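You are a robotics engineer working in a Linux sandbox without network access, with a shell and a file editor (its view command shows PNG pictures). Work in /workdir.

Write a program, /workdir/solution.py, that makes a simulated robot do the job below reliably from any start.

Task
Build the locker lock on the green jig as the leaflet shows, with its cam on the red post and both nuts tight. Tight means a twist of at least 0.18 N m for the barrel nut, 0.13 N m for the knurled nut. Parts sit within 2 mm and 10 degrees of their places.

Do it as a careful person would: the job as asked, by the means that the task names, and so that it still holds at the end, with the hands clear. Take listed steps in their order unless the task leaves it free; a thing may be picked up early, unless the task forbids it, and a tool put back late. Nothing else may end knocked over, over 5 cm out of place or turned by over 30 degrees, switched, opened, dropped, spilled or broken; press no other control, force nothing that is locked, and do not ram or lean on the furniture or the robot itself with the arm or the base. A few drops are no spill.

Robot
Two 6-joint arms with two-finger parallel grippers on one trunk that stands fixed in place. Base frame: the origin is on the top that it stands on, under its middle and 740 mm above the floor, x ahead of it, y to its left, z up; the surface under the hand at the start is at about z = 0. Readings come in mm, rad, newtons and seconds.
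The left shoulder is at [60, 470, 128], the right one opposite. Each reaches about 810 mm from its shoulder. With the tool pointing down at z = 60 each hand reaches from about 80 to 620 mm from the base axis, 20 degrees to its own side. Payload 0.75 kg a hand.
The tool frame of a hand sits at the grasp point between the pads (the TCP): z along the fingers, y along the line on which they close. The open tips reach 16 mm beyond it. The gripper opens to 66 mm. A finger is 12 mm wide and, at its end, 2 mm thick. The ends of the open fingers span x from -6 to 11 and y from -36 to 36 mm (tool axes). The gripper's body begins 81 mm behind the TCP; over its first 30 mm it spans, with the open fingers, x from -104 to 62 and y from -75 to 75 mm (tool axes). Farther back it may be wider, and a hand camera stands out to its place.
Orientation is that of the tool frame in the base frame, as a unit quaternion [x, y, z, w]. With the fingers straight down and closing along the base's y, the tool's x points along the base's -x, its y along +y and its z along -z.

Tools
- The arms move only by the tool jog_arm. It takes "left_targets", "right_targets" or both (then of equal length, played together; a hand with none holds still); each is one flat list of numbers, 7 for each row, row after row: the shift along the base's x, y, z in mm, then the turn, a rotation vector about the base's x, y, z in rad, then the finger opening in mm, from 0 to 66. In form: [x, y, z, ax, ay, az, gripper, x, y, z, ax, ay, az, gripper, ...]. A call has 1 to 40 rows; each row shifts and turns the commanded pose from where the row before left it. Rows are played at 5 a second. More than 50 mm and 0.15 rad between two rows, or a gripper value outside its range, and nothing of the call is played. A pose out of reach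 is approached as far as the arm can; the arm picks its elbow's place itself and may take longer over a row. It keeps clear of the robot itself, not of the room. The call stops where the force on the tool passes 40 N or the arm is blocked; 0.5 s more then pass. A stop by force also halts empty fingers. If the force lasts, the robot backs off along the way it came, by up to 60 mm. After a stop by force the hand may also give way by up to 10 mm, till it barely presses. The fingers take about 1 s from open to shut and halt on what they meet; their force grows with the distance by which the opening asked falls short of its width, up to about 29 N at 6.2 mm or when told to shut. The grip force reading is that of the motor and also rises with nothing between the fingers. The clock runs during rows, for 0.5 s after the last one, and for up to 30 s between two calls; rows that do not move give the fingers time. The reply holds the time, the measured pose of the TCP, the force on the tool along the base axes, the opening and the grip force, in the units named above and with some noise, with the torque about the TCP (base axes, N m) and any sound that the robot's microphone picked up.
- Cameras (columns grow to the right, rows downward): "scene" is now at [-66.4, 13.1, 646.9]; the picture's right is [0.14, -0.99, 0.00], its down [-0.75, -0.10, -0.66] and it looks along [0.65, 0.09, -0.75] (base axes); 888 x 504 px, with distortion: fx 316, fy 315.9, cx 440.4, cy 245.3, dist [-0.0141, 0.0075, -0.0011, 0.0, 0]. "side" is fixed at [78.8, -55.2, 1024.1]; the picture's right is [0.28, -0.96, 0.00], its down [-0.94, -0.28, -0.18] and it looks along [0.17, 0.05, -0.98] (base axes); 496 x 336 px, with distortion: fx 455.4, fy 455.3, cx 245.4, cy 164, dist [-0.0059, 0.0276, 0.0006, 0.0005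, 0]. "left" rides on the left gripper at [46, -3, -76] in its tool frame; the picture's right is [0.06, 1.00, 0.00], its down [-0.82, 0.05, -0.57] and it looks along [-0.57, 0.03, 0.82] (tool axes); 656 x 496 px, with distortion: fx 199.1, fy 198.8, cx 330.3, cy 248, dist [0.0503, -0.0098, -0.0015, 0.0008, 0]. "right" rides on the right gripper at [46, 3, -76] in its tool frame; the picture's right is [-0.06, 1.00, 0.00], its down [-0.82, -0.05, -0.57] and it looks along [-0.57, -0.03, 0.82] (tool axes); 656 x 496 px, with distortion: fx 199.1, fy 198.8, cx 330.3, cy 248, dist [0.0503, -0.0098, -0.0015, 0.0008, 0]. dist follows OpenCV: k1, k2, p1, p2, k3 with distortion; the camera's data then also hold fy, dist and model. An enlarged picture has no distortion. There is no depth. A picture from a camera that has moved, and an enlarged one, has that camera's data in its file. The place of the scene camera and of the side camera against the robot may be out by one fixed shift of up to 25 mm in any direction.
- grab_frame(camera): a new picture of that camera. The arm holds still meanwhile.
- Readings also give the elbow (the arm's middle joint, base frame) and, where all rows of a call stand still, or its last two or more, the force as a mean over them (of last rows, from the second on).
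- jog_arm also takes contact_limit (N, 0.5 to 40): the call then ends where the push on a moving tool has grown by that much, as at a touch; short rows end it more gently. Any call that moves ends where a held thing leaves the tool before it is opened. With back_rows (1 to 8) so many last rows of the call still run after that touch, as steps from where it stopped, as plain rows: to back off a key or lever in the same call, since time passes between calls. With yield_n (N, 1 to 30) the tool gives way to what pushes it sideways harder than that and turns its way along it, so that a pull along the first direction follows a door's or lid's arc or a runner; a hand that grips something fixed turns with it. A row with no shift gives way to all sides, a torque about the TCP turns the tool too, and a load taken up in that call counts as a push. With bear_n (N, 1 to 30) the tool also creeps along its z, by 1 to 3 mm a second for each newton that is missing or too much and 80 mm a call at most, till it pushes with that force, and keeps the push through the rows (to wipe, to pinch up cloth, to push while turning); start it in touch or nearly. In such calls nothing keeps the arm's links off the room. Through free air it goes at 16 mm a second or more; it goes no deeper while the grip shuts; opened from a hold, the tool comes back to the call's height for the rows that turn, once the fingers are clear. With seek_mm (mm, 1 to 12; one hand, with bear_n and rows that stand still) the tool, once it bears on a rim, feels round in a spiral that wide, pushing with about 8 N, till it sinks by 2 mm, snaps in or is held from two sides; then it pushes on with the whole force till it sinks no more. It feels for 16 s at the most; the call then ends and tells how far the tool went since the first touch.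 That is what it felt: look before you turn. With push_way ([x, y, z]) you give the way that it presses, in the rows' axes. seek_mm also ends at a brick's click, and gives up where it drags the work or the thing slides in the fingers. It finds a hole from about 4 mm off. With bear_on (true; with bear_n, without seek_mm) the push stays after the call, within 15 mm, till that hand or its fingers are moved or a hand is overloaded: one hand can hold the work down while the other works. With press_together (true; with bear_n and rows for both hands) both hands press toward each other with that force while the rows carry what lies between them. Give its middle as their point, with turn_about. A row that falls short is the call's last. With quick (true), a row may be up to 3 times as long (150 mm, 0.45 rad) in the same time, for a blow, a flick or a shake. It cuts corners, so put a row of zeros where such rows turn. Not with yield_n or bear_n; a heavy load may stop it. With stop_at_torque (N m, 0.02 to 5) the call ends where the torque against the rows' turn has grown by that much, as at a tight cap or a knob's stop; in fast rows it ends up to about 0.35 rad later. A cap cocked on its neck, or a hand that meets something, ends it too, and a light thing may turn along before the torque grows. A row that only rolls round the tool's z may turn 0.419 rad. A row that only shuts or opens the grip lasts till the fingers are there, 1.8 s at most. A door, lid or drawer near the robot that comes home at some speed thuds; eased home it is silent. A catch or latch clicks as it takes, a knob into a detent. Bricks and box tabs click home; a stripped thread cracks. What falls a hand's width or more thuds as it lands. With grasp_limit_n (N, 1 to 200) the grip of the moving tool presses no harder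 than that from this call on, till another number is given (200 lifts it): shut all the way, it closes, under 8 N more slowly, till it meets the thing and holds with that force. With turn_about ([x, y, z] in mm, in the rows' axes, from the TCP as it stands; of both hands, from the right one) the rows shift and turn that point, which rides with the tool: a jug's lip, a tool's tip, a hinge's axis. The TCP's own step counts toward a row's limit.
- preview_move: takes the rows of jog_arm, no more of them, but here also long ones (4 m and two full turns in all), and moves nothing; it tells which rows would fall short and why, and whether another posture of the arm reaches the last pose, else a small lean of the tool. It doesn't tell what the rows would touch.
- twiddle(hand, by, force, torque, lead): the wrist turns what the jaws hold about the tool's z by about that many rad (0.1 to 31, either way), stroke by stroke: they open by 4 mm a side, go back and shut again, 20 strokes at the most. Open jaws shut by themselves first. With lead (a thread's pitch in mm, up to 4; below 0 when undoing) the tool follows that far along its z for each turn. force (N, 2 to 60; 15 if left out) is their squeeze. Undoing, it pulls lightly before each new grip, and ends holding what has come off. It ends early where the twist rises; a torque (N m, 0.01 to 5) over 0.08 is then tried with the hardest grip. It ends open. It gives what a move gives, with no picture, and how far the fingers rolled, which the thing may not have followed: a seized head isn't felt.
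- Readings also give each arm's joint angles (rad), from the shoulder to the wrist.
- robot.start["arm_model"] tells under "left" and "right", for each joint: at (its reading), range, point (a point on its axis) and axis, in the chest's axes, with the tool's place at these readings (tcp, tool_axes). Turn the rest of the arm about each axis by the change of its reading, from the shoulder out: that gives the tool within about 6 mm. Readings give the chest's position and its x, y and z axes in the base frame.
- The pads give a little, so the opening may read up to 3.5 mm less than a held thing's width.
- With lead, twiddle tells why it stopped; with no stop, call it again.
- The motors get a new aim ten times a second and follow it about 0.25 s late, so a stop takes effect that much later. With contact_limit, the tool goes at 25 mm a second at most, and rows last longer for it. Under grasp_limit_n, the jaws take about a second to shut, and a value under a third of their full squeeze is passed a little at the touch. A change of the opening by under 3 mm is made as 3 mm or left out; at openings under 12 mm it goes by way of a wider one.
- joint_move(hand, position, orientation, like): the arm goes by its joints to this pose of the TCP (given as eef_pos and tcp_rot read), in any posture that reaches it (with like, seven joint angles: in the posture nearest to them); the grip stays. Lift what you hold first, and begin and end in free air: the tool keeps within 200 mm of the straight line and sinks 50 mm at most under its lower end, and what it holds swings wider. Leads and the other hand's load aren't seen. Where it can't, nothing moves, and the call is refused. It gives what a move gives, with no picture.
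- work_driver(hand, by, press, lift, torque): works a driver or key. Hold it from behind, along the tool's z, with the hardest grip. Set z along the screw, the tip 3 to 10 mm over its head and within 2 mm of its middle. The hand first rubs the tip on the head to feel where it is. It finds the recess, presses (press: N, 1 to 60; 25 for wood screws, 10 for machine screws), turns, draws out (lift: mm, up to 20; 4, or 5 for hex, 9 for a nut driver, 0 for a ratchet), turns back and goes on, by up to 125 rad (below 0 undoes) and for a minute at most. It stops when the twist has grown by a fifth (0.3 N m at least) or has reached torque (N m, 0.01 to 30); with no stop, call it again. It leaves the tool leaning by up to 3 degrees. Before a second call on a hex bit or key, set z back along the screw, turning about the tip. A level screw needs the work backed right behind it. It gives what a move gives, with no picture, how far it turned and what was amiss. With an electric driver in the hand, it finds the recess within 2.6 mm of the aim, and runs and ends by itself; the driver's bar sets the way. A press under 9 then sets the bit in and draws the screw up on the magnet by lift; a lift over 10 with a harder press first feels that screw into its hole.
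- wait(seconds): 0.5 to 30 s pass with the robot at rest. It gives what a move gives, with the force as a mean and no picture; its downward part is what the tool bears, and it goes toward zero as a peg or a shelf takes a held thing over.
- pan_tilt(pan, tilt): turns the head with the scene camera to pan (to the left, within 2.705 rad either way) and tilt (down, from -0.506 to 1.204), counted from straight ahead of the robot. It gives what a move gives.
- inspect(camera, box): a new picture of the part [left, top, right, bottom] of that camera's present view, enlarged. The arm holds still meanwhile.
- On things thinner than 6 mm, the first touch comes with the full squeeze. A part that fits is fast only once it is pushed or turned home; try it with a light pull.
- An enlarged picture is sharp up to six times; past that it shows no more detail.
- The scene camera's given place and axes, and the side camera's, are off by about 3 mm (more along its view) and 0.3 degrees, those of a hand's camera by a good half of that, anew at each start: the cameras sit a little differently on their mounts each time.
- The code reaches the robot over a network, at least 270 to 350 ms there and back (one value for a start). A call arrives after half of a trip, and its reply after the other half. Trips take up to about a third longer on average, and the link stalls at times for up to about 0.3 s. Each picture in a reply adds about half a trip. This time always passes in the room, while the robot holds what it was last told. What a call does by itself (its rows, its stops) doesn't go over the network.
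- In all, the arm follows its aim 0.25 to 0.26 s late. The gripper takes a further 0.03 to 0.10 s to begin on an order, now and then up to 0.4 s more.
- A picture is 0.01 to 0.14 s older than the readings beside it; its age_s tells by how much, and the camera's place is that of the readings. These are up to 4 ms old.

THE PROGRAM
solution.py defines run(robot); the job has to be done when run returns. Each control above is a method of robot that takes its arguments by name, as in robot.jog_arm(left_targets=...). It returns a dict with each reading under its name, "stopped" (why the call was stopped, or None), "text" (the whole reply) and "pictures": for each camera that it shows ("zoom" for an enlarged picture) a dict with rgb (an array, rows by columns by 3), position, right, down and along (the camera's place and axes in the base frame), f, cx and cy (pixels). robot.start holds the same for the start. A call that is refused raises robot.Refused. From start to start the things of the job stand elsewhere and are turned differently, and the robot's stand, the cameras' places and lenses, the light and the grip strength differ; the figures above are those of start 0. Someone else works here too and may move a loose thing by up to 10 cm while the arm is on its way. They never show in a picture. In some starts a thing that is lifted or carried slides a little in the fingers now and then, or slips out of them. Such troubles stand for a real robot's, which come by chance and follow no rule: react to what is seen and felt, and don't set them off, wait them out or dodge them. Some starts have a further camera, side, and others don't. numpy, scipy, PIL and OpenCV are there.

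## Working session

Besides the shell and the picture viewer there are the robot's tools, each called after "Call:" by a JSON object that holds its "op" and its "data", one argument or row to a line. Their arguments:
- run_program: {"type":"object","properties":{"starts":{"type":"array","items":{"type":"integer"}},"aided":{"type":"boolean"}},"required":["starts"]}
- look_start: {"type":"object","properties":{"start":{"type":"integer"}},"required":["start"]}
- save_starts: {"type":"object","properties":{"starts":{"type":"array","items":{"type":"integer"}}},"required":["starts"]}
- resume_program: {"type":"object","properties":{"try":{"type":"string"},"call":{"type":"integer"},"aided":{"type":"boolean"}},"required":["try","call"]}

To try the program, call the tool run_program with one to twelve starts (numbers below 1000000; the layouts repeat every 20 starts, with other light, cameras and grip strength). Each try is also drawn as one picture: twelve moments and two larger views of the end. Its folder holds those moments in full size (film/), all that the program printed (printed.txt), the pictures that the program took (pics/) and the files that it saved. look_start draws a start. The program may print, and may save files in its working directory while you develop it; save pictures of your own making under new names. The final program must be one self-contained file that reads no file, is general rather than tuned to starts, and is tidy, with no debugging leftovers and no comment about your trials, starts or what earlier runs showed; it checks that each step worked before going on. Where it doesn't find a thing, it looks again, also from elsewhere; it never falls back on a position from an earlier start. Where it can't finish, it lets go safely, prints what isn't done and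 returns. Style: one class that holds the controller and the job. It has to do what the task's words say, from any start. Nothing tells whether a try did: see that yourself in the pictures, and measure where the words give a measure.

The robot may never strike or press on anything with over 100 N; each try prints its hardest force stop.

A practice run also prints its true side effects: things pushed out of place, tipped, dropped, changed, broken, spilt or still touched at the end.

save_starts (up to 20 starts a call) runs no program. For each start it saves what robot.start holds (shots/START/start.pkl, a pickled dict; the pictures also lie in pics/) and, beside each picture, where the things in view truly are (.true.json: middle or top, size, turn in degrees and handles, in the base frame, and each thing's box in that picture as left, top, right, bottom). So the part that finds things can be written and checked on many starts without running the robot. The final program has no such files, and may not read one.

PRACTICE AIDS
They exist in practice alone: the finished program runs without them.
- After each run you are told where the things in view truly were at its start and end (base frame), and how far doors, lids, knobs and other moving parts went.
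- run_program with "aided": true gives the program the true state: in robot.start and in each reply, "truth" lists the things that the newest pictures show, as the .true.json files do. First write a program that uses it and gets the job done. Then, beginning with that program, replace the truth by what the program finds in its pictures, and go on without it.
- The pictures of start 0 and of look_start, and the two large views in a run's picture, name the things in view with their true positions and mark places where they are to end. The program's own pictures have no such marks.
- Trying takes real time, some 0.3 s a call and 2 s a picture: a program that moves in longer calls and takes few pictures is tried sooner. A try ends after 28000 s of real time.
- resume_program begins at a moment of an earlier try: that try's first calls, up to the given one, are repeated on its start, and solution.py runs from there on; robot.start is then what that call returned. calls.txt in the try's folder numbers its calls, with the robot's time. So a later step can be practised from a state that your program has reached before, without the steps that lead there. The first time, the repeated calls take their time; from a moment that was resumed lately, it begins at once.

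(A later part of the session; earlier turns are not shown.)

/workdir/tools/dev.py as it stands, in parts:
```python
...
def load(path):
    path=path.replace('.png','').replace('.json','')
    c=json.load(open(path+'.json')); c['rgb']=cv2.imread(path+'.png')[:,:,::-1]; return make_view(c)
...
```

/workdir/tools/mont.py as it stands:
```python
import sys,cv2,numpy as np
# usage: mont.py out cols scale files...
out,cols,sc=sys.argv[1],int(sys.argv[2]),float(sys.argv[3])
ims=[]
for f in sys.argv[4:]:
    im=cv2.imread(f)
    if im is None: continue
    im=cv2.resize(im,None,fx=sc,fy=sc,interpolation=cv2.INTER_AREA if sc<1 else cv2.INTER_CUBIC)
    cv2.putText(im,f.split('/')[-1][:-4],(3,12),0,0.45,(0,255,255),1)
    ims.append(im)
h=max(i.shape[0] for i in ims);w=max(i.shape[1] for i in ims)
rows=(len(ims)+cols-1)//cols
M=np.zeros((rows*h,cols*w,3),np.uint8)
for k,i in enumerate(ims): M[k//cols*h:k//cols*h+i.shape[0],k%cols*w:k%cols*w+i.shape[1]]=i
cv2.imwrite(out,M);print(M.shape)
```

```bash
cd /workdir; tools/f | grep -v "^\[[0-9]*\] found" | head -330
```

```text
[33] DUMP plug clock 65.90
[56] plan plug left 0.52 open 30 pitch 0.00 tool [136.38 101.03  23.09] yaw -50.4 lean [-0.4 -0.1]
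[58] look plug 0.59 [134.46 104.    -0.23] yaw 70.9 lean [-0.1  0.1] [  0.01   0.38  -0.31   0.23   0.32 -88.74] off [-0.8 -1.3  0.4] tilt 0/0 yaw 71/71.0
[58] plan plug left 0.02 open 30 pitch 0.00 tool [136.59 101.53  22.77] yaw -49.1 lean [-0.1  0.1]
[60] again plug 0.62 [134.42 103.78  -0.17] yaw 70.1 lean [-0.  -0.1] [-0.04 -0.22  0.06  0.14  0.06 -0.74]
[66] width 14.80 [-0.08  0.16 -0.34 -0.22 -0.55 -0.13]
[68] again plug 0.60 [133.8  104.38  34.14] yaw 70.1 lean [ 0.3 -0.4] [ 0.44 -0.52  0.14 -0.17 -0.06 -0.04]
[70] lock 0.65 [ 0.05  0.05 -0.23] yaw -0.1 lean [ 0.1 -0. ]
[72] again plug 0.65 [ 0.99 -0.87 68.5 ] yaw 90.3 lean [-0.1  0.1] [ 0.03 -0.03 -0.21  0.07  0.18  0.2 ]
[74] again plug 0.66 [ 1.15 -1.57 45.77] yaw 90.1 lean [-0.3  0.5] [-0.04  0.03  0.17 -0.03 -0.09  0.16]
[85] again plug 0.59 [ 0.75 -0.47 27.63] yaw 89.9 lean [-0.4 -0.3] [-0.    0.03  0.09  0.01 -0.1   0.  ]
[85] inserted plug [ 0.75 -0.47 27.63] yaw 89.9 lean [-0.4 -0.3]
[88] again plug 0.65 [ 0.25 -0.32 27.13] yaw 89.9 lean [ 0.1 -0.1] [-0.5   0.15 -0.5  -0.27  0.52 -0.03]
[88] RELEASED plug 0.65 [ 0.25 -0.32 27.13] yaw 89.9 lean [ 0.1 -0.1] off [-1.7 -0.6 -0.3] tilt 0/0 yaw 90/90.0
[89] DUMP barrel clock 147.20
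[89] plan barrel right 1.09 open 33.60 pitch 0.00 tool [ 150.54 -158.67   21.03] yaw 130.7 lean [-0.1 -0.1]
[92] look barrel 0.75 [ 153.5 -160.7    1.3] yaw 133.3 lean [ 0.  -0.4] [   0.77    0.44    1.27    0.13    0.7  -177.37] off [-2.7 -1.2  0.7] tilt 0/0 yaw 133/-136.0
[92] plan barrel right 0.08 open 33.60 pitch 0.00 tool [ 151.24 -158.44   22.31] yaw 133.3 lean [ 0.  -0.4]
[94] again barrel 0.72 [ 153.5  -160.67    1.27] yaw 134.2 lean [ 0.  -0.4] [ 0.01  0.03 -0.03  0.05  0.02  0.87]
[99] width 18.60 [-0.27 -0.18 -0.21  0.86 -0.05 -0.04]
[101] again barrel 0.68 [ 153.11 -161.     38.84] yaw 134.4 lean [ 0.2 -0.4] [ 0.23 -0.16  0.03  0.01  0.1   0.  ]
[103] lock 0.75 [ 0.4  -0.05 27.64] yaw 90.0 lean [-0.1  0.1]
[105] again barrel 0.68 [-0.57 -0.29 68.77] yaw 0.1 lean [0.1 0.2] [-0.04  0.02  0.07  0.07  0.07 -0.  ]
[123]   wiggle 0.50 [-0.06  0.21  8.23 -0.44 -0.09 -0.16] 3.90
[128] again barrel 0.68 [ 0.29 -0.78 31.21] yaw -0.1 lean [-0.5  0.2] [ 0.02  0.05  0.11  0.19 -0.25  0.  ]
[128] inserted barrel [ 0.29 -0.78 31.21] yaw -0.1 lean [-0.5  0.2]
[131] again barrel 0.71 [ 0.21 -0.7  30.89] yaw -0.3 lean [-0.7  0.2] [-0.08  0.08 -0.32 -0.01 -0.25 -0.25]
[131] RELEASED barrel 0.71 [ 0.21 -0.7  30.89] yaw -0.3 lean [-0.7  0.2] off [-1.9  0.1 -0.7] tilt 1/0 yaw -0/90.0
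[132] DUMP door_plate clock 213.30
[132] plan door plate left 0.51 open 58 pitch 0.00 tool [-87.76 163.23  33.73] yaw -77.6 lean [-0.1 -0. ]
[135] look door plate 0.82 [-88.75 166.43  20.04] yaw 12.4 lean [ 0.  -0.1] [-0.3  -0.03  0.01  0.07  0.09 -0.03] off [-0.5 -0.2  0.3] tilt 0/0 yaw 12/-78.0
[135] plan door plate left 0.00 open 58 pitch 0.00 tool [-88.04 163.19  33.74] yaw -77.6 lean [ 0.  -0.1]
[137] again door plate 0.82 [-88.93 166.14  20.31] yaw 12.4 lean [-0.  -0.1] [-0.18 -0.29  0.26  0.01 -0.01  0.01]
[143] width 43.10 [ 0.55 -0.28  0.55  0.05 -0.82 -0.13]
[145] again door plate 0.81 [-89.04 166.81  57.7 ] yaw 12.3 lean [-0.3 -0.3] [-0.06 -0.11 -0.27  0.09 -0.35 -0.05]
[147] lock 0.76 [-0.21 -0.67 31.08] yaw 0.5 lean [-0.1  0. ]
[149] again door plate 0.77 [ 0.63 -1.24 64.66] yaw -0.1 lean [ 0.3 -0.2] [-0.01  0.02  0.05 -0.03  0.09  0.03]
[174] again door plate 0.73 [ 0.02 -0.47 35.48] yaw 0.2 lean [ 0.3 -0.3] [ 0.03 -0.03  0.13 -0.12  0.28 -0.02]
[174] inserted door plate [ 0.02 -0.47 35.48] yaw 0.2 lean [ 0.3 -0.3]
[177] again door plate 0.74 [ 0.06 -0.29 33.83] yaw 0.2 lean [ 0.1 -0.3] [ 0.03  0.19 -1.65  0.08 -0.26  0.02]
[177] RELEASED door plate 0.74 [ 0.06 -0.29 33.83] yaw 0.2 lean [ 0.1 -0.3] off [-1.9 -0.6  0.1] tilt 0/0 yaw 0/-90.0
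[178] DUMP large_washer clock 276.10
[178] plan large washer right 0.54 open 46 pitch 0.00 tool [   4.67 -127.38   33.01] yaw 60.0 lean [-0. -0.]
[181] look large washer 0.82 [   3.71 -130.23   18.95] yaw 0.0 lean [-0.1 -0. ] [ 0.68  0.01 -0.07  0.03 -0.02  0.01] off [-2.3 -0.5 -0.1] tilt 0/0 yaw 0/-86.0
[181] plan large washer right 0.01 open 46 pitch 0.00 tool [   5.34 -127.38   32.95] yaw 60.0 lean [-0.1 -0. ]
[183] again large washer 0.82 [   3.63 -130.32   19.08] yaw -0.0 lean [-0.1 -0. ] [-0.08 -0.08  0.14 -0.01 -0.06 -0.01]
[188] width 30.80 [ 0.71  1.05 -0.14  0.07 -0.44  0.09]
[190] again large washer 0.84 [   4.29 -130.43   58.05] yaw 0.2 lean [-0.   0.1] [ 0.07  0.28  0.27 -0.03 -0.02  0.  ]
[192] lock 0.55 [-0.17 -0.23 27.17] yaw 90.5 lean [-0.1  0. ]
[194] again large washer 0.77 [ 0.16 -0.25 66.56] yaw 0.0 lean [-0.   0.3] [-0.03 -0.03  0.03 -0.15  0.05 -0.  ]
[215] again large washer 0.71 [-0.09  0.3  38.71] yaw 0.0 lean [-0.3 -0.1] [-0.02 -0.05  0.08 -0.11  0.15 -0.  ]
[215] inserted large washer [-0.09  0.3  38.71] yaw 0.0 lean [-0.3 -0.1]
[218] again large washer 0.84 [ 0.01  0.09 35.87] yaw 0.0 lean [-0.1  0. ] [ 0.1  -0.21 -2.84 -0.17  0.12 -0.  ]
[218] RELEASED large washer 0.84 [ 0.01  0.09 35.87] yaw 0.0 lean [-0.1  0. ] off [-2.  -0.2 -1.1] tilt 0/0 yaw 0/-86.0
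[219] DUMP barrel_nut clock 331.30
[219] plan barrel nut right 1.95 open 41 pitch 0.00 tool [ -63.94 -141.33   17.51] yaw 70.2 lean [-0. -0.]
[221] look barrel nut 0.86 [ -63.47 -141.88    0.49] yaw 40.0 lean [-0.1  0. ] [ 0.46 -0.54  0.48 -0.02 -0.06 -0.23] off [-2.5  0.3 -0. ] tilt 0/0 yaw 40/40.0
[221] plan barrel nut right 0.62 open 41 pitch 0.00 tool [ -63.5  -141.87   17.99] yaw 70.0 lean [-0.1  0. ]
[223] again barrel nut 0.85 [ -63.23 -141.96    0.27] yaw 39.9 lean [-0.1  0. ] [ 0.24 -0.08 -0.22 -0.   -0.03 -0.06]
[226] width 26.00 [-0.23  0.21  0.38 -0.29 -0.88  0.29]
[228] again barrel nut 0.87 [ -63.9  -141.69   39.54] yaw 40.2 lean [-0.1 -0.1] [-0.03  0.17  0.22  0.03 -0.14  0.02]
[230] lock 0.68 [-0.05 -0.5  27.5 ] yaw 89.7 lean [-0.1  0.1]
[232] again barrel nut 0.91 [-1.07 -0.44 67.1 ] yaw -179.5 lean [-2.2 -1.5] [ 0.16  0.11 -0.91  1.46 -2.13  0.28]
[241] again barrel nut 0.88 [-0.28  0.04 46.67] yaw 179.9 lean [0.2 0.4] [-0.07 -0.04 -0.09 -0.09  0.19 -0.05]
[241] inserted barrel nut [-0.28  0.04 46.67] yaw 179.9 lean [0.2 0.4]
[243] stroke 0.40 False 2.78 [ 1.1   1.19 63.88] yaw -88.0 lean [1.4 1.2] w 26.00 0.02 1.00
[246] again barrel nut 0.89 [ 0.6   0.32 44.92] yaw -177.7 lean [-0.2  0.1] [ 0.6   0.32 -0.51 -0.13 -0.15  2.44]
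[254] stroke 0.40 False 2.78 [ 0.81  0.   62.84] yaw -87.1 lean [0.1 0.5] w 26.40 0.05 2.20
[257] again barrel nut 0.89 [ 0.92 -0.19 43.31] yaw -177.0 lean [-0.1 -0. ] [ 0.92 -0.19 -0.35  0.04 -0.08  0.64]
[263] stroke 0.40 False 2.79 [ 0.52  1.73 60.17] yaw -87.6 lean [0.  0.6] w 26.40 0.00 3.40
[266] again barrel nut 0.90 [ 0.74  0.37 41.8 ] yaw -176.6 lean [-0.  -0.1] [ 0.74  0.37 -0.26  0.08 -0.03  0.38]
[272] stroke 0.40 False 2.79 [ 0.48  0.08 59.31] yaw -87.4 lean [-0.  -0.1] w 26.40 -0.04 2.30
[275] again barrel nut 0.84 [ 0.66 -0.43 40.09] yaw -177.1 lean [0.1 0. ] [ 0.66 -0.43 -0.45 -0.01  0.09 -0.48]
[278] SAID stopped in row 34 (right hand): the torque grew by the amount asked; the commanded pose is now the measured one
[278] stroke 0.14 True 2.04 [ 0.53 -0.04 58.36] yaw -44.5 lean [0.1 0.2] w 26.50 -0.17 0.50
[280]   tighten 2.04 0.06 lag -23.13 w 26.00 [ 0.63 -0.19 58.34] yaw -44.9 lean [0.  0.2]
[281]   tighten 2.07 0.17 lag -30.85 w 26.00 [ 0.65 -0.18 58.34] yaw -46.1 lean [0.  0.2]
[282]   tighten 2.10 0.20 lag -31.23 w 26.00 [ 0.55 -0.15 58.32] yaw -47.9 lean [0.  0.2]
[283]   tighten 2.13 0.28 lag -32.59 w 26.00 [ 0.55 -0.16 58.31] yaw -49.5 lean [-0.   0.2]
[284]   tighten 2.15 0.35 lag -40.31 w 26.00 [ 0.63 -0.15 58.32] yaw -50.8 lean [0.1 0.2]
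[285]   tighten 2.18 0.36 lag -39.97 w 26.00 [ 0.63 -0.13 58.34] yaw -52.6 lean [0.1 0.2]
[286]   tighten 2.21 0.32 lag -40.44 w 26.00 [ 0.55 -0.15 58.32] yaw -54.2 lean [0.  0.2]
[287]   tighten 2.23 0.46 lag -46.36 w 26.00 [ 0.55 -0.15 58.32] yaw -55.6 lean [0.  0.2]
[288]   tighten 2.26 0.53 lag -46.87 w 26.00 [ 0.44 -0.14 58.33] yaw -57.3 lean [0.1 0.2]
[292] again barrel nut 0.87 [ 0.29  0.37 38.82] yaw 33.7 lean [-0.1  0.1] [   0.29    0.37   -0.02    0.05   -0.12 -149.13]
[292] RELEASED barrel nut 0.87 [ 0.29  0.37 38.82] yaw 33.7 lean [-0.1  0.1] off [-1.7  0.1  0.3] tilt 0/0 yaw 34/154.0
[293] DUMP drive_washer clock 462.30
[293] plan drive washer right 0.03 open 35 pitch 0.00 tool [   8.34 -182.     33.01] yaw 64.6 lean [-0.  0.]
[295] look drive washer 0.77 [   7.55 -184.99   19.59] yaw 3.8 lean [-0. -0.] [ 0.61 -0.    0.58  0.06  0.02 -0.8 ] off [-2.8 -0.3  0.6] tilt 0/0 yaw 4/-86.0
[295] plan drive washer right 0.02 open 35 pitch 0.00 tool [   9.   -182.03   33.59] yaw 63.8 lean [-0. -0.]
[297] again drive washer 0.88 [   7.79 -185.16   19.69] yaw 3.8 lean [-0. -0.] [ 0.24 -0.18  0.1  -0.   -0.02 -0.03]
[301] width 19.70 [-0.34 -0.61 -0.41  0.47 -1.26 -0.33]
[303] again drive washer 0.88 [   6.84 -184.21   58.57] yaw 3.8 lean [-0.4  0.5] [-0.17 -0.09 -0.14 -0.65 -0.6  -0.01]
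[305] lock 0.54 [ 0.53  0.46 27.33] yaw 89.6 lean [-0.1  0. ]
[307] again drive washer 0.82 [ 0.78  0.38 67.53] yaw -0.7 lean [0.2 0.7] [-0.06 -0.09  0.12 -0.44  0.24 -0.09]
[324] again drive washer 0.76 [ 0.98  0.67 49.89] yaw -2.9 lean [0.2 0.2] [-0.   -0.02  0.04  0.01  0.16 -2.09]
[324] inserted drive washer [ 0.98  0.67 49.89] yaw -2.9 lean [0.2 0.2]
[327] again drive washer 0.79 [ 0.56  0.34 48.25] yaw -0.5 lean [-0.4  0.4] [-0.42 -0.33 -1.64 -0.3  -0.66  2.39]
[327] RELEASED drive washer 0.79 [ 0.56  0.34 48.25] yaw -0.5 lean [-0.4  0.4] off [-2.4  0.1 -0.7] tilt 1/0 yaw -1/-90.0
[328] DUMP cam clock 511.30
[328] plan cam right 30.88 open 33.10 pitch 0.00 tool [  16.66 -240.09   24.36] yaw 3.8 lean [-0.   0.2]
[330] look cam 0.14 [   6.16 -217.95   -8.4 ] yaw -86.3 lean [0. 0.] [  6.76  23.33 -18.66   0.17  -0.15 -90.06] off [-25.2  -2.1 -27.8] tilt 0/0 yaw -86/-86.0 WRONG
[330] TROUBLE the cam is not where it was
[342] plan cam right 0.84 open 33.10 pitch 0.00 tool [  24.12 -238.84   33.23] yaw 3.8 lean [ 0.2 -0.2]
[344] look cam 0.88 [   7.77 -240.28   20.11] yaw 3.9 lean [-0.2  0. ] [ 0.95 -0.33  0.93 -0.17 -0.34  0.03] off [-2.4 -0.2  0.8] tilt 0/0 yaw 4/-86.0
[344] plan cam right 0.01 open 33.10 pitch 0.00 tool [  24.99 -239.11   34.26] yaw 3.9 lean [-0.2  0. ]
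[346] again cam 0.90 [   7.99 -240.2    19.89] yaw 3.9 lean [-0.3  0. ] [ 0.22  0.08 -0.22 -0.01 -0.12  0.  ]
[351] width 17.80 [-0.41  0.99 -1.25 -0.8  -0.42 -0.23]
[353] again cam 0.84 [   7.79 -241.76   58.91] yaw 4.3 lean [-0.5 -0.4] [ 0.52  0.04 -0.12  0.56 -0.24  0.26]
[355] lock 0.68 [ 0.47  0.36 27.67] yaw 89.2 lean [-0.  -0.1]
[357] again cam 0.83 [ 0.07 -0.51 68.74] yaw -1.3 lean [4.2 1.2] [-0.13  0.06  0.35 -1.05  4.05 -0.5 ]
[375] again cam 0.83 [ 0.49  0.22 51.05] yaw -0.9 lean [0.4 0.9] [-0.03  0.02  0.11 -0.21  0.1  -0.05]
[375] inserted cam [ 0.49  0.22 51.05] yaw -0.9 lean [0.4 0.9]
[378] again cam 0.85 [ 0.43  0.25 50.2 ] yaw -0.8 lean [-0.4 -0.1] [-0.06  0.02 -0.86  1.   -0.79  0.04]
[378] RELEASED cam 0.85 [ 0.43  0.25 50.2 ] yaw -0.8 lean [-0.4 -0.1] off [-1.9 -0.5 -0.1] tilt 0/0 yaw -1/-91.0
[379] DUMP knurled_nut clock 581.50
[379] plan knurled nut right 0.06 open 35.80 pitch 0.00 tool [ 142.45 -235.78   18.53] yaw 45.0 lean [ 0.1 -0.1]
[381] look knurled nut 0.72 [ 144.07 -234.81    0.37] yaw -0.0 lean [-0.  0.] [ 1.65  0.94  0.35 -0.09 -0.11  0.  ] off [-1.7 -0.2 -0.2] tilt 0/0 yaw -0/-51.0
[381] plan knurled nut right 0.01 open 35.80 pitch 0.00 tool [ 144.07 -234.81   18.87] yaw 45.0 lean [-0.  0.]
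[383] again knurled nut 0.60 [ 143.58 -235.14    1.01] yaw -0.0 lean [0. 0.] [-0.48 -0.33  0.64 -0.01  0.02 -0.  ]
[389] width 20.70 [-0.44 -0.02 -0.99 -0.27 -0.49  0.14]
[391] again knurled nut 0.57 [ 144.04 -234.7    38.96] yaw 0.2 lean [-0.   0.3] [ 0.44  0.56 -0.22 -0.25 -0.05  0.  ]
[393] lock 0.60 [ 0.49 -0.06 27.98] yaw 87.9 lean [0. 0.]
[395] again knurled nut 0.55 [ 0.47 -1.11 68.32] yaw 150.2 lean [0.2 0.1] [-0.02  0.01  0.06 -0.17  0.21 -0.  ]
[404] again knurled nut 0.60 [ 0.36  0.05 59.01] yaw 150.2 lean [-0.3  0. ] [ 0.09 -0.04  0.15 -0.18 -0.34 -0.  ]
[404] inserted knurled nut [ 0.36  0.05 59.01] yaw 150.2 lean [-0.3  0. ]
[406] stroke 0.40 False 2.79 [ 0.17  0.6  76.06] yaw -87.6 lean [-0.3 -0.4] w 20.40 0.03 3.90
[409] again knurled nut 0.58 [ 0.18 -0.13 58.57] yaw 150.2 lean [-0.9 -0.7] [ 0.18 -0.13  0.35  0.73 -0.94 -0.  ]
[414] stroke 0.40 False 2.79 [ 0.85  0.78 76.97] yaw -87.7 lean [-0.4 -0.6] w 20.80 0.07 3.10
[417] again knurled nut 0.58 [ 0.14 -0.09 57.88] yaw 150.2 lean [-0.8 -0.6] [ 0.14 -0.09  0.15  0.61 -0.75  0.  ]
[424] stroke 0.40 False 2.79 [ 0.26  0.19 76.16] yaw -87.2 lean [-0.4 -0.4] w 20.70 0.02 2.50
[427] again knurled nut 0.58 [ 0.11 -0.47 56.86] yaw 150.2 lean [-0.7 -0.5] [ 0.11 -0.47 -0.18  0.52 -0.74  0.01]
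[432] stroke 0.40 False 2.79 [ 0.13  0.27 75.61] yaw -87.3 lean [-0.1 -0.2] w 20.70 0.01 1.30
[435] again knurled nut 0.56 [ 0.15 -0.34 55.97] yaw 150.2 lean [-0.8 -0.4] [ 0.15 -0.34 -0.06  0.36 -0.83  0.  ]
[438] stroke 0.40 False 2.79 [ 0.54  0.43 75.4 ] yaw -87.4 lean [-0.1 -0.2] w 20.70 0.04 3.30
[441] again knurled nut 0.55 [ 0.34 -0.1  55.42] yaw 150.2 lean [-0.7 -0.7] [ 0.34 -0.1   0.29  0.71 -0.74  0.  ]
[444] stroke 0.14 False 2.79 [ 0.25  0.44 74.99] yaw -87.5 lean [-0.2  0. ] w 20.70 0.07 2.20
[447] again knurled nut 0.58 [ 0.18 -0.17 54.4 ] yaw 150.2 lean [-0.6 -0.4] [ 0.18 -0.17 -0.18  0.39 -0.62  0.  ]
[452] stroke 0.14 False 2.80 [ 0.44  0.71 71.79] yaw -87.9 lean [-0.3  0.4] w 20.70 0.02 0.90
[456] again knurled nut 0.62 [ 0.2  -0.1  53.59] yaw 150.2 lean [-0.8 -0.7] [ 0.2  -0.1  -0.31  0.66 -0.75  0.  ]
[461] SAID stopped in row 38 (right hand): the held thing left the tool; the commanded pose is now the measured one
[461] TROUBLE the right arm did not get there: stopped in row 38 (right hand): the held thing left the tool; the commanded pose is now the measured one
[477] plan knurled nut left 13.67 open 35.80 pitch 40.00 tool [-89.42 139.21  39.66] yaw 94.6 lean [-17.8  37.3]
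[480] look knurled nut 0.46 [-113.25  146.48   46.33] yaw 11.6 lean [56.1 11.5] [-29.09  20.93  16.48  -3.98   2.92 -90.61] off [-110.9  147.1  -11.6] tilt 89/0 yaw 12/86
[480] plan knurled nut left 13.87 open 35.80 pitch 40.00 tool [-97.93 147.32  55.  ] yaw -161.3 lean [44.2 -0.7]
[483] look knurled nut 0.67 [-103.41  144.42   59.48] yaw 155.1 lean [-13.5   0. ] [  9.85  -2.06  13.16  97.03 -17.14 120.22] off [-106.5  144.2    5.8] tilt 14/0 yaw 15
[483] plan knurled nut left 0.41 open 35.80 pitch 0.00 tool [-107.78  144.44   77.46] yaw 149.8 lean [-13.5   0. ]
[485] look knurled nut 0.42 [-96.76 134.29  62.67] yaw -165.0 lean [-55.2 -14.8] [  6.65 -10.14   3.19 -11.04 -74.09  30.03] off [-103.   132.9    5. ] tilt 86/0 yaw -165
[485] plan knurled nut left 14.92 open 35.80 pitch 40.00 tool [-111.6   132.64   72.04] yaw -157.6 lean [-42.5  -1.5]
[487] again knurled nut 0.23 [-100.83  140.71   60.39] yaw -81.4 lean [  8.5 -56.4] [-4.07  6.43 -2.28 -1.22  0.89 83.61]
[487] TROUBLE the knurled nut has moved
[503] plan knurled nut left 13.67 open 35.80 pitch 40.00 tool [-89.53 139.11  39.66] yaw 94.6 lean [-17.8  37.4]
[506] look knurled nut 0.61 [-102.95  105.12   25.58] yaw 12.6 lean [55.9 12.4] [-18.67 -20.32  -4.27  -2.33   1.87 -89.63] off [-100.6  105.8  -32.2] tilt 87/0 yaw 13/86
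[506] plan knurled nut left 14.99 open 35.80 pitch 50.00 tool [-89.52 105.36  36.23] yaw -161.7 lean [36.3 -3.6]
[508] look knurled nut 0.66 [-92.68 103.99  16.77] yaw -166.4 lean [-34.   -7.5] [  10.28   -1.13   -8.81  -73.4   -17.76 -162.99] off [-97.3 103.1 -37.7] tilt 37/0 yaw -
[508] plan knurled nut left 5.86 open 35.80 pitch 15.00 tool [-100.58  101.33   33.14] yaw 178.6 lean [-21.   -8.5]
[510] look knurled nut 0.39 [-100.92   98.91   16.69] yaw 14.9 lean [55.4 14.7] [  -8.24   -5.08   -0.09  -75.35  -19.94 -160.34] off [-98.6  99.8 -41.3] tilt 89/0 yaw 15
[510] TROUBLE the knurled nut is not where it was
[525] plan knurled nut left 13.67 open 35.80 pitch 40.00 tool [-89.42 139.21  39.67] yaw 94.6 lean [-17.8  37.3]
[528] look knurled nut 0.61 [-105.61  117.73   24.64] yaw 12.5 lean [55.9 12.3] [-21.44  -7.82  -5.2   -2.59   2.03 -89.7 ] off [-103.3  118.4  -33.2] tilt 87/0 yaw 13/86
[528] plan knurled nut left 16.13 open 35.80 pitch 40.00 tool [-91.03 120.95  34.01] yaw 12.4 lean [41.2  9.1]
[531] look knurled nut 0.68 [-78.79 127.45  22.69] yaw 101.5 lean [-11.5  55.9] [26.82  9.72 -1.95  1.77 -1.49 89.19] off [-81.7 131.5 -34.9] tilt 85/0 yaw 101/86.0 WRONG
[531] plan knurled nut left 26.60 open 35.80 pitch 72.00 tool [-80.43 135.38  36.24] yaw -78.3 lean [-2.7 12.9]
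[533] look knurled nut 0.18 [-83.6  141.99  19.81] yaw 0.0 lean [-0.  0.] [ -4.81  14.54  -2.89  74.05 -60.15 -80.08] off [-85.6 141.7 -33.7] tilt 0/0 yaw 0/86.0 WRONG
[533] TROUBLE the knurled nut is not where it was
[548] plan knurled nut left 13.67 open 35.80 pitch 40.00 tool [-89.5  139.12  39.66] yaw 94.6 lean [-17.8  37.3]
[551] look knurled nut 0.47 [-105.43  113.75   33.4 ] yaw 12.6 lean [55.9 12.3] [-21.18 -11.71   3.55  -2.3    1.86 -89.68] off [-103.1  114.4  -24.4] tilt 87/0 yaw 13/86
[551] plan knurled nut left 13.70 open 35.80 pitch 40.00 tool [-90.4  114.77  42.54] yaw -160.2 lean [43.1 -0.2]
[553] look knurled nut 0.20 [-97.99 106.65  53.01] yaw -0.0 lean [-0.  0.] [  7.45  -7.1   19.61   9.39 -86.77 -10.03] off [-100.   106.4   -0.5] tilt 0/0 yaw -0/86.0 WRO
[553] TROUBLE the knurled nut is not where it was
[568] plan knurled nut left 13.67 open 35.80 pitch 40.00 tool [-89.54 139.11  39.66] yaw 94.6 lean [-17.8  37.4]
[571] look knurled nut 0.60 [-104.71  110.62   32.71] yaw 12.7 lean [55.9 12.5] [-20.42 -14.83   2.86  -2.45   1.93 -89.56] off [-102.4  111.3  -25.1] tilt 87/0 yaw 13/86
[571] plan knurled nut left 13.82 open 35.80 pitch 40.00 tool [-90.15 113.87  42.1 ] yaw -167.4 lean [41.1  9.2]
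[573] look knurled nut 0.40 [-102.63   98.96   48.41] yaw -71.8 lean [ 17.9 -54.4] [  2.08 -11.65  15.71   1.34   2.57 -84.37] off [-103.2   94.5   -9.6] tilt 90/0 yaw -7
[573] TROUBLE the knurled nut is not where it was
[576] Traceback (most recent call last):
  File "solution.py", line 1571, in run
    try: job(robot)
         ~~~^^^^^^^
  File "solution.py", line 1567, in job
    def job(robot): LockBuilder(robot).run()
                    ~~~~~~~~~~~~~~~~~~~~~~^^
  File "solution.py", line 1523, in run
    self.add(part)
    ~~~~~~~~^^^^^^
  File "solution.py", line 1517, in add
    raise RuntimeError(f"the {part.name} could not be fitted")
RuntimeError: the knurled nut could not be fitted

[576] calls 576 real 1660 in robot 1567
```

View /workdir/runs/019_start16/film.png

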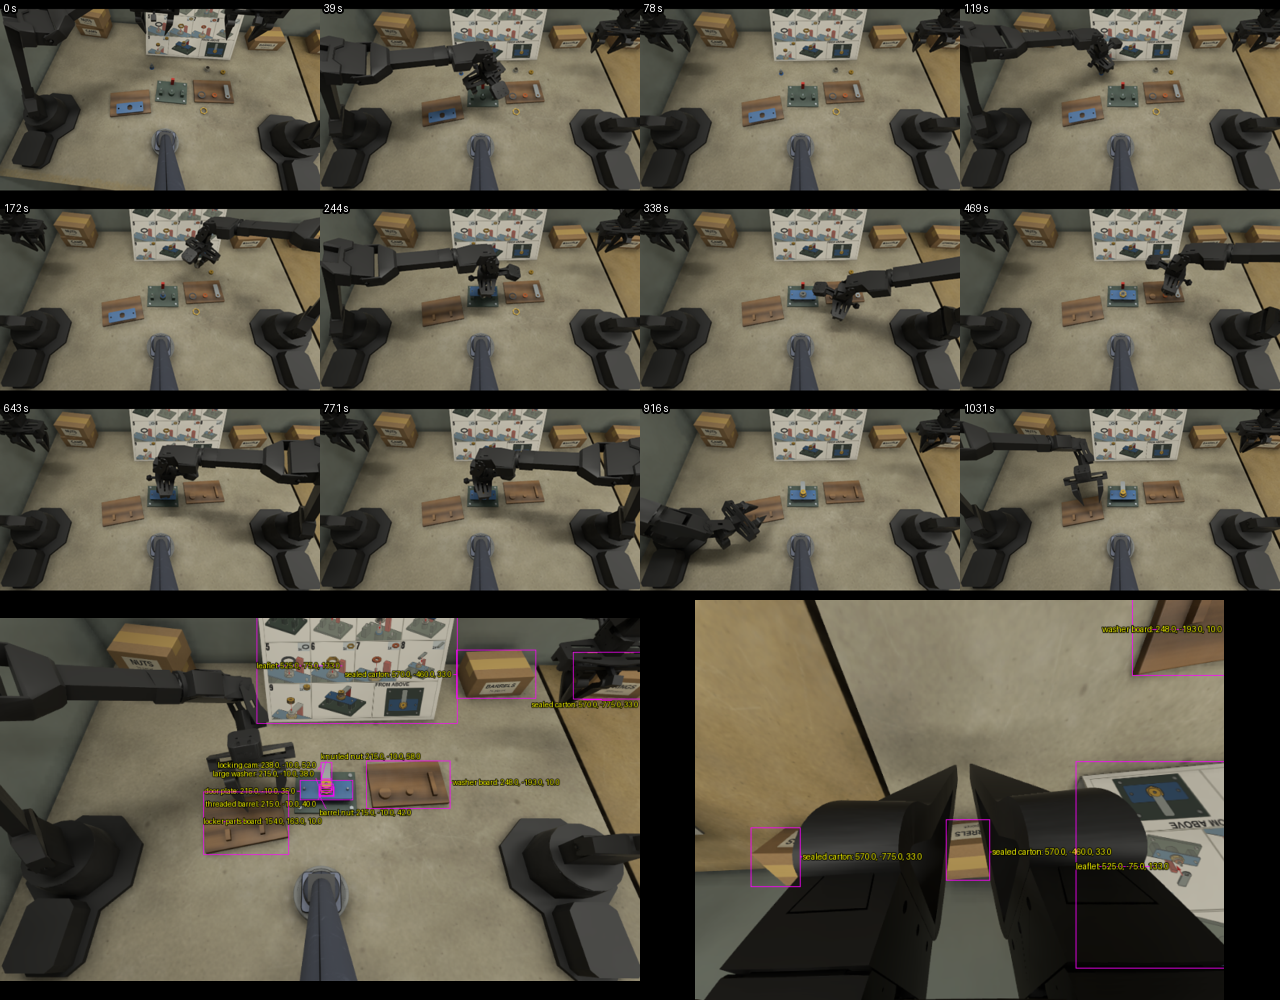

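```bash
cd /workdir; grep -E "found|cand cam" runs/019_start16/debug.txt | head -30 | cut -c1-170; python - <<'E'
import pickle
L=pickle.load(open('runs/019_start16/log.pkl','rb'))
import collections
T=collections.Counter(); N=collections.Counter(); S=collections.Counter()
prev=0
for i,(n,k,r,t) in enumerate(L):
    T[n]+=t; N[n]+=1
    if 400<i<470:
        tr=[x for x in r.get('truth') or [] if isinstance(x,dict) and x['name'] in('knurled nut','locker plug')]
        print(i,n,len(k.get('right_targets',[]))//7,{a:b for a,b in k.items() if 'targets' not in a and a!='box'},r.get('clock'),r.get('right_joint angles',[0])[-1],r.get('right_grip_width'),r.get('right_grasp_force'),r.get('right_wrist_torque'),[(x['centre'][2],x['yaw']) for x in tr],round(t,1))
print(T,N)
print([(i,round(sum(x[3] for x in L[:i]))) for i in (33,89,132,178,219,293,328,379,461)])
E
```

```text
[41] found door plate 0.76 off [-0.2 -0.1  0.3] tilt 0/0 yaw 12/-78.0
[44] found barrel nut 0.82 off [-3.   0.9 -0.5] tilt 0/0 yaw 40/40.0
[45] found knurled nut 0.88 off [-3.3 -1.1 -0.5] tilt 0/0 yaw -0/-51.0
[48] found drive washer 0.84 off [-3.5 -0.3  0.1] tilt 0/0 yaw 5/-86.0
[49] found plug 0.58 off [-0.9 -1.7  0.7] tilt 0/0 yaw 160/71.0
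[52] found large washer 0.74 off [-2.9 -0.5  0. ] tilt 0/0 yaw -0/-86.0
[54] found barrel 0.64 off [-3.5 -1.6 -0.5] tilt 0/0 yaw -49/-136.0
[55]   cand cam 0.252 0.92 1.00 off [-3.4  0.1 -0.3] tilt 0/0 yaw 4/-86.0
[56]   cand cam 0.124 0.86 1.00 off [-3.9  0.  -0.3] tilt 0/0 yaw 4/-86.0
[56] found cam 0.92 off [-3.4  0.1 -0.3] tilt 0/0 yaw 4/-86.0
[340] found knurled nut 0.88 off [-3.3 -1.1 -0.5] tilt 0/0 yaw -0/-51.0
[341]   cand cam 0.252 0.92 1.00 off [-3.4  0.1 -0.3] tilt 0/0 yaw 4/-86.0
[342]   cand cam 0.125 0.86 1.00 off [-3.9  0.  -0.3] tilt 0/0 yaw 4/-86.0
[342] found cam 0.92 off [-3.4  0.1 -0.3] tilt 0/0 yaw 4/-86.0
[477] found knurled nut 0.49 off [-87.1 129.6 -27.7] tilt 84/0 yaw 102/86.0 WRONG
[503] found knurled nut 0.47 off [-87.2 129.5 -27.7] tilt 84/0 yaw 102/86.0 WRONG
[525] found knurled nut 0.47 off [-87.1 129.6 -27.7] tilt 84/0 yaw 102/86.0 WRONG
[548] found knurled nut 0.49 off [-87.2 129.5 -27.7] tilt 84/0 yaw 102/86.0 WRONG
[568] found knurled nut 0.50 off [-87.2 129.5 -27.7] tilt 84/0 yaw 102/86.0 WRONG
401 jog_arm 1 {} 616.5 -2.145 20.7 33.1 [-0.37, 0.02, -0.01] [(46.0, 89.0), (64.0, 98.0)] 3.6
402 jog_arm 1 {} 617.6 -2.145 20.7 32.9 [-0.45, 0.26, -0.03] [(46.0, 89.0), (64.0, 98.0)] 4.5
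403 jog_arm 1 {} 618.6 -2.145 20.7 32.5 [-0.57, 0.27, -0.04] [(46.0, 89.0), (64.0, 98.0)] 4.7
404 inspect 0 {'camera': 'right'} None 0 None None None [(45.0, 89.0), (64.0, 98.0)] 2.3
405 jog_arm 1 {} 620.3 -2.145 20.6 33.1 [-0.53, 0.23, 0.05] [(45.0, 90.0), (64.0, 98.0)] 4.7
406 jog_arm 13 {'stop_at_torque': 0.08} 626.1 2.794 20.4 33.0 [-0.36, 0.24, 0.03] [(46.0, 85.0), (64.0, 173.0)] 19.8
407 jog_arm 4 {} 627.7 2.796 36.3 0.1 [-0.3, 0.0, 0.01] [(45.0, 85.0), (64.0, 173.0)] 1.9
408 jog_arm 14 {} 631.3 -2.443 36.3 0.1 [0.29, -0.05, 0.03] [(45.0, 85.0), (64.0, 173.0)] 2.8
409 inspect 0 {'camera': 'right'} None 0 None None None [(45.0, 85.0), (64.0, 173.0)] 0.9
410 jog_arm 1 {} 632.9 -2.45 36.3 0.0 [0.24, -0.17, 0.08] [(45.0, 85.0), (64.0, 173.0)] 0.9
411 jog_arm 1 {} 634.0 -2.449 36.3 0.0 [-0.26, 0.16, -0.05] [(45.0, 85.0), (64.0, 173.0)] 0.7
412 jog_arm 7 {'grasp_limit_n': 14} 636.2 -2.449 20.8 12.0 [0.35, -0.03, 0.01] [(46.0, 86.0), (64.0, 173.0)] 5.4
413 jog_arm 1 {} 637.3 -2.45 20.8 12.2 [-0.37, 0.04, 0.01] [(46.0, 85.0), (64.0, 173.0)] 3.5
414 jog_arm 14 {'stop_at_torque': 0.08} 643.3 2.793 20.8 12.2 [-0.35, 0.02, 0.07] [(46.0, 85.0), (63.0, -130.0)] 19.0
415 jog_arm 4 {} 644.9 2.798 36.9 0.1 [-0.29, -0.01, 0.0] [(45.0, 86.0), (63.0, -130.0)] 4.1
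416 jog_arm 14 {} 648.7 -2.445 36.9 0.0 [0.2, -0.03, -0.04] [(45.0, 86.0), (63.0, -130.0)] 2.6
417 inspect 0 {'camera': 'right'} None 0 None None None [(45.0, 86.0), (63.0, -130.0)] 1.0
418 jog_arm 1 {} 650.3 -2.449 36.9 0.0 [0.12, 0.03, 0.03] [(45.0, 86.0), (63.0, -130.0)] 1.6
419 jog_arm 1 {} 651.3 -2.449 36.9 0.0 [0.1, 0.02, 0.02] [(45.0, 86.0), (63.0, -130.0)] 1.4
420 jog_arm 1 {} 652.4 -2.449 36.9 0.0 [0.16, 0.03, -0.01] [(45.0, 86.0), (63.0, -130.0)] 1.4
421 jog_arm 1 {} 653.4 -2.449 36.9 0.1 [0.11, 0.02, 0.03] [(45.0, 86.0), (63.0, -130.0)] 1.4
422 jog_arm 7 {'grasp_limit_n': 14} 655.9 -2.449 20.7 13.0 [0.36, -0.07, 0.04] [(46.0, 86.0), (63.0, -130.0)] 6.1
423 jog_arm 1 {} 656.9 -2.449 20.7 13.3 [0.15, -0.1, 0.0] [(46.0, 86.0), (63.0, -130.0)] 4.4
424 jog_arm 14 {'stop_at_torque': 0.08} 662.9 2.787 20.7 12.8 [-0.22, 0.11, 0.02] [(46.0, 85.0), (62.0, -70.0)] 17.6
425 jog_arm 4 {} 664.5 2.789 36.7 0.0 [0.29, -0.07, -0.04] [(45.0, 85.0), (62.0, -70.0)] 2.5
426 jog_arm 14 {} 668.2 -2.435 36.7 0.0 [-0.22, 0.16, -0.06] [(45.0, 85.0), (62.0, -70.0)] 3.6
427 inspect 0 {'camera': 'right'} None 0 None None None [(45.0, 85.0), (62.0, -70.0)] 0.9
428 jog_arm 1 {} 669.8 -2.45 36.7 0.1 [0.29, 0.01, 0.0] [(45.0, 85.0), (62.0, -70.0)] 0.9
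429 jog_arm 1 {} 670.8 -2.45 36.7 0.0 [-0.31, 0.01, 0.01] [(45.0, 85.0), (62.0, -70.0)] 1.3
430 jog_arm 7 {'grasp_limit_n': 14} 673.0 -2.452 20.7 12.7 [0.37, -0.05, -0.01] [(46.0, 86.0), (62.0, -70.0)] 3.9
431 jog_arm 1 {} 674.0 -2.452 20.7 12.8 [0.31, -0.2, 0.03] [(46.0, 86.0), (62.0, -70.0)] 3.2
432 jog_arm 14 {'stop_at_torque': 0.08} 680.0 2.786 20.7 13.0 [-0.01, 0.03, 0.01] [(46.0, 85.0), (61.0, -10.0)] 22.7
433 jog_arm 4 {} 681.7 2.793 36.7 0.1 [0.26, -0.05, -0.04] [(45.0, 86.0), (61.0, -10.0)] 3.4
434 jog_arm 14 {} 685.4 -2.452 36.7 0.1 [-0.15, -0.03, -0.02] [(45.0, 86.0), (61.0, -10.0)] 3.8
435 inspect 0 {'camera': 'right'} None 0 None None None [(45.0, 86.0), (61.0, -10.0)] 1.2
436 jog_arm 7 {'grasp_limit_n': 14} 688.2 -2.456 20.7 13.0 [0.32, 0.01, 0.02] [(46.0, 86.0), (61.0, -10.0)] 5.3
437 jog_arm 1 {} 689.2 -2.456 20.7 13.0 [0.3, -0.13, 0.01] [(46.0, 86.0), (61.0, -10.0)] 4.1
438 jog_arm 14 {'stop_at_torque': 0.08} 695.3 2.787 20.7 12.6 [-0.32, 0.02, 0.04] [(46.0, 85.0), (60.0, 49.0)] 27.1
439 jog_arm 4 {} 696.9 2.791 36.7 0.0 [0.29, -0.04, -0.01] [(45.0, 86.0), (60.0, 50.0)] 4.0
440 jog_arm 14 {} 700.5 -2.44 36.7 0.0 [-0.16, 0.1, 0.01] [(45.0, 86.0), (60.0, 50.0)] 3.0
441 inspect 0 {'camera': 'right'} None 0 None None None [(45.0, 86.0), (60.0, 50.0)] 1.0
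442 jog_arm 7 {'grasp_limit_n': 14} 703.7 -2.442 20.7 12.8 [0.35, -0.05, 0.01] [(46.0, 86.0), (60.0, 50.0)] 4.3
443 jog_arm 1 {} 704.8 -2.44 20.7 13.0 [0.03, 0.1, 0.01] [(46.0, 86.0), (60.0, 50.0)] 3.0
444 jog_arm 38 {'stop_at_torque': 0.08} 719.6 2.791 20.7 12.5 [-0.1, -0.04, 0.07] [(46.0, 85.0), (59.0, 110.0)] 49.3
445 jog_arm 4 {} 721.2 2.798 36.7 0.1 [0.25, -0.08, -0.01] [(45.0, 86.0), (59.0, 110.0)] 3.9
446 jog_arm 14 {} 724.9 -2.44 36.7 0.0 [0.01, 0.14, -0.02] [(45.0, 86.0), (59.0, 110.0)] 3.8
447 inspect 0 {'camera': 'right'} None 0 None None None [(45.0, 86.0), (59.0, 110.0)] 1.1
448 jog_arm 1 {} 726.4 -2.452 36.7 0.0 [0.25, -0.15, -0.01] [(45.0, 86.0), (59.0, 110.0)] 1.4
449 jog_arm 1 {} 727.5 -2.45 36.7 0.0 [-0.3, 0.02, 0.06] [(45.0, 86.0), (59.0, 110.0)] 0.8
450 jog_arm 7 {'grasp_limit_n': 14} 729.7 -2.45 20.7 11.5 [0.28, 0.01, -0.02] [(46.0, 86.0), (60.0, 110.0)] 4.3
451 jog_arm 1 {} 730.7 -2.45 20.9 11.4 [-0.32, 0.2, 0.01] [(46.0, 86.0), (59.0, 110.0)] 3.2
452 jog_arm 38 {'stop_at_torque': 0.08} 744.5 2.801 20.7 13.5 [0.02, 0.07, 0.02] [(46.0, 85.0), (59.0, 169.0)] 50.3
453 jog_arm 4 {} 746.1 2.803 36.7 0.1 [0.28, -0.09, 0.03] [(45.0, 86.0), (59.0, 169.0)] 3.1
454 jog_arm 3 {} 747.6 2.803 36.7 0.0 [0.07, -0.03, 0.06] [(45.0, 86.0), (59.0, 169.0)] 1.0
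455 jog_arm 14 {} 751.2 -2.433 36.7 0.1 [0.28, -0.16, 0.04] [(45.0, 86.0), (59.0, 169.0)] 2.6
456 inspect 0 {'camera': 'right'} None 0 None None None [(45.0, 86.0), (59.0, 169.0)] 0.9
457 jog_arm 1 {} 752.8 -2.447 36.7 0.1 [0.16, -0.05, -0.02] [(45.0, 86.0), (59.0, 169.0)] 0.9
458 jog_arm 1 {} 753.8 -2.447 36.7 0.1 [0.24, -0.06, 0.01] [(45.0, 86.0), (59.0, 169.0)] 1.1
459 jog_arm 7 {'grasp_limit_n': 14} 756.1 -2.443 20.8 12.2 [0.27, -0.07, 0.0] [(46.0, 85.0), (59.0, 169.0)] 4.4
460 jog_arm 1 {} 757.2 -2.443 20.7 12.3 [0.2, -0.14, 0.07] [(46.0, 85.0), (59.0, 169.0)] 4.6
461 jog_arm 38 {'stop_at_torque': 0.08} 770.8 2.716 0.0 26.3 [-0.26, 0.08, -0.02] [(46.0, 88.0), (58.0, 86.0)] 42.2
462 jog_arm 4 {} 772.6 2.71 7.9 0.0 [0.32, 0.0, -0.04] [(46.0, 88.0), (58.0, 85.0)] 6.1
463 jog_arm 6 {} 774.7 2.7 8.0 0.1 [0.3, -0.01, -0.02] [(46.0, 88.0), (58.0, 86.0)] 3.9
464 joint_move 0 {'hand': 'right', 'position': [206.00072406741734, 7.228811704239263, 111.7095481102156], 'orientation': [0.6454837622079346, 0.7629234557613536, 0.03553211520719277, 0.005998513478135729], 'like': [1.2900326769544384, 0.4832953945156986, 0.0, 1.2727658027523558, -0.04080329791762634, 1.325244872731129, 2.7024752078861525]} 775.7 2.7 8.0 0.0 [-0.32, 0.01, 0.0] [(46.0, 88.0), (58.0, 86.0)] 0.9
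465 jog_arm 36 {} 783.9 0.003 8.0 0.0 [-0.01, -0.33, -0.01] [(46.0, 88.0), (58.0, 86.0)] 5.7
466 inspect 0 {'camera': 'scene'} None 0 None None None [(46.0, 88.0), (58.0, 86.0)] 1.3
467 inspect 0 {'camera': 'scene'} None 0 None None None [(46.0, 88.0), (58.0, 86.0)] 1.6
468 inspect 0 {'camera': 'scene'} None 0 None None None [(46.0, 88.0), (58.0, 86.0)] 1.2
469 inspect 0 {'camera': 'scene'} None 0 None None None [(46.0, 88.0), (58.0, 86.0)] 1.2
Counter({'jog_arm': 1306.1094844341278, 'inspect': 248.56281113624573, 'joint_move': 9.80101990699768, 'pan_tilt': 1.3161218166351318, 'grab_frame': 1.301297664642334, 'start': 0}) Counter({'jog_arm': 379, 'inspect': 185, 'joint_move': 10, 'start': 1, 'pan_tilt': 1, 'grab_frame': 1})
[(33, 82), (89, 188), (132, 282), (178, 386), (219, 468), (293, 715), (328, 791), (379, 887), (461, 1290)]
```

```bash
cd /workdir/runs/019_start16; ls o*.jpg | tr '\n' ' '; python ../../tools/mont.py /tmp/a.png 3 0.7 o0381_look.jpg o0383_again.jpg o0404_again.jpg o0456_again.jpg o0393_lock.jpg o0483_look.jpg
```

```text
o0056_top.jpg o0058_look.jpg o0060_again.jpg o0068_again.jpg o0070_lock.jpg o0072_again.jpg o0074_again.jpg o0085_again.jpg o0088_again.jpg o0092_look.jpg o0094_again.jpg o0101_again.jpg o0103_lock.jpg o0105_again.jpg o0128_again.jpg o0131_again.jpg o0135_look.jpg o0137_again.jpg o0145_again.jpg o0147_lock.jpg o0149_again.jpg o0174_again.jpg o0177_again.jpg o0181_look.jpg o0183_again.jpg o0190_again.jpg o0192_lock.jpg o0194_again.jpg o0215_again.jpg o0218_again.jpg o0221_look.jpg o0223_again.jpg o0228_again.jpg o0230_lock.jpg o0232_again.jpg o0241_again.jpg o0246_again.jpg o0257_again.jpg o0266_again.jpg o0275_again.jpg o0292_again.jpg o0295_look.jpg o0297_again.jpg o0303_again.jpg o0305_lock.jpg o0307_again.jpg o0324_again.jpg o0327_again.jpg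 o0330_look.jpg o0342_top.jpg o0344_look.jpg o0346_again.jpg o0353_again.jpg o0355_lock.jpg o0357_again.jpg o0375_again.jpg o0378_again.jpg o0381_look.jpg o0383_again.jpg o0391_again.jpg o0393_lock.jpg o0395_again.jpg o0404_again.jpg o0409_again.jpg o0417_again.jpg o0427_again.jpg o0435_again.jpg o0441_again.jpg o0447_again.jpg o0456_again.jpg o0477_top.jpg o0480_look.jpg o0483_look.jpg o0485_look.jpg o0487_again.jpg o0503_top.jpg o0506_look.jpg o0508_look.jpg o0510_look.jpg o0525_top.jpg o0528_look.jpg o0531_look.jpg o0533_look.jpg o0548_top.jpg o0551_look.jpg o0553_look.jpg o0568_top.jpg o0571_look.jpg o0573_look.jpg (702, 1377, 3)
```

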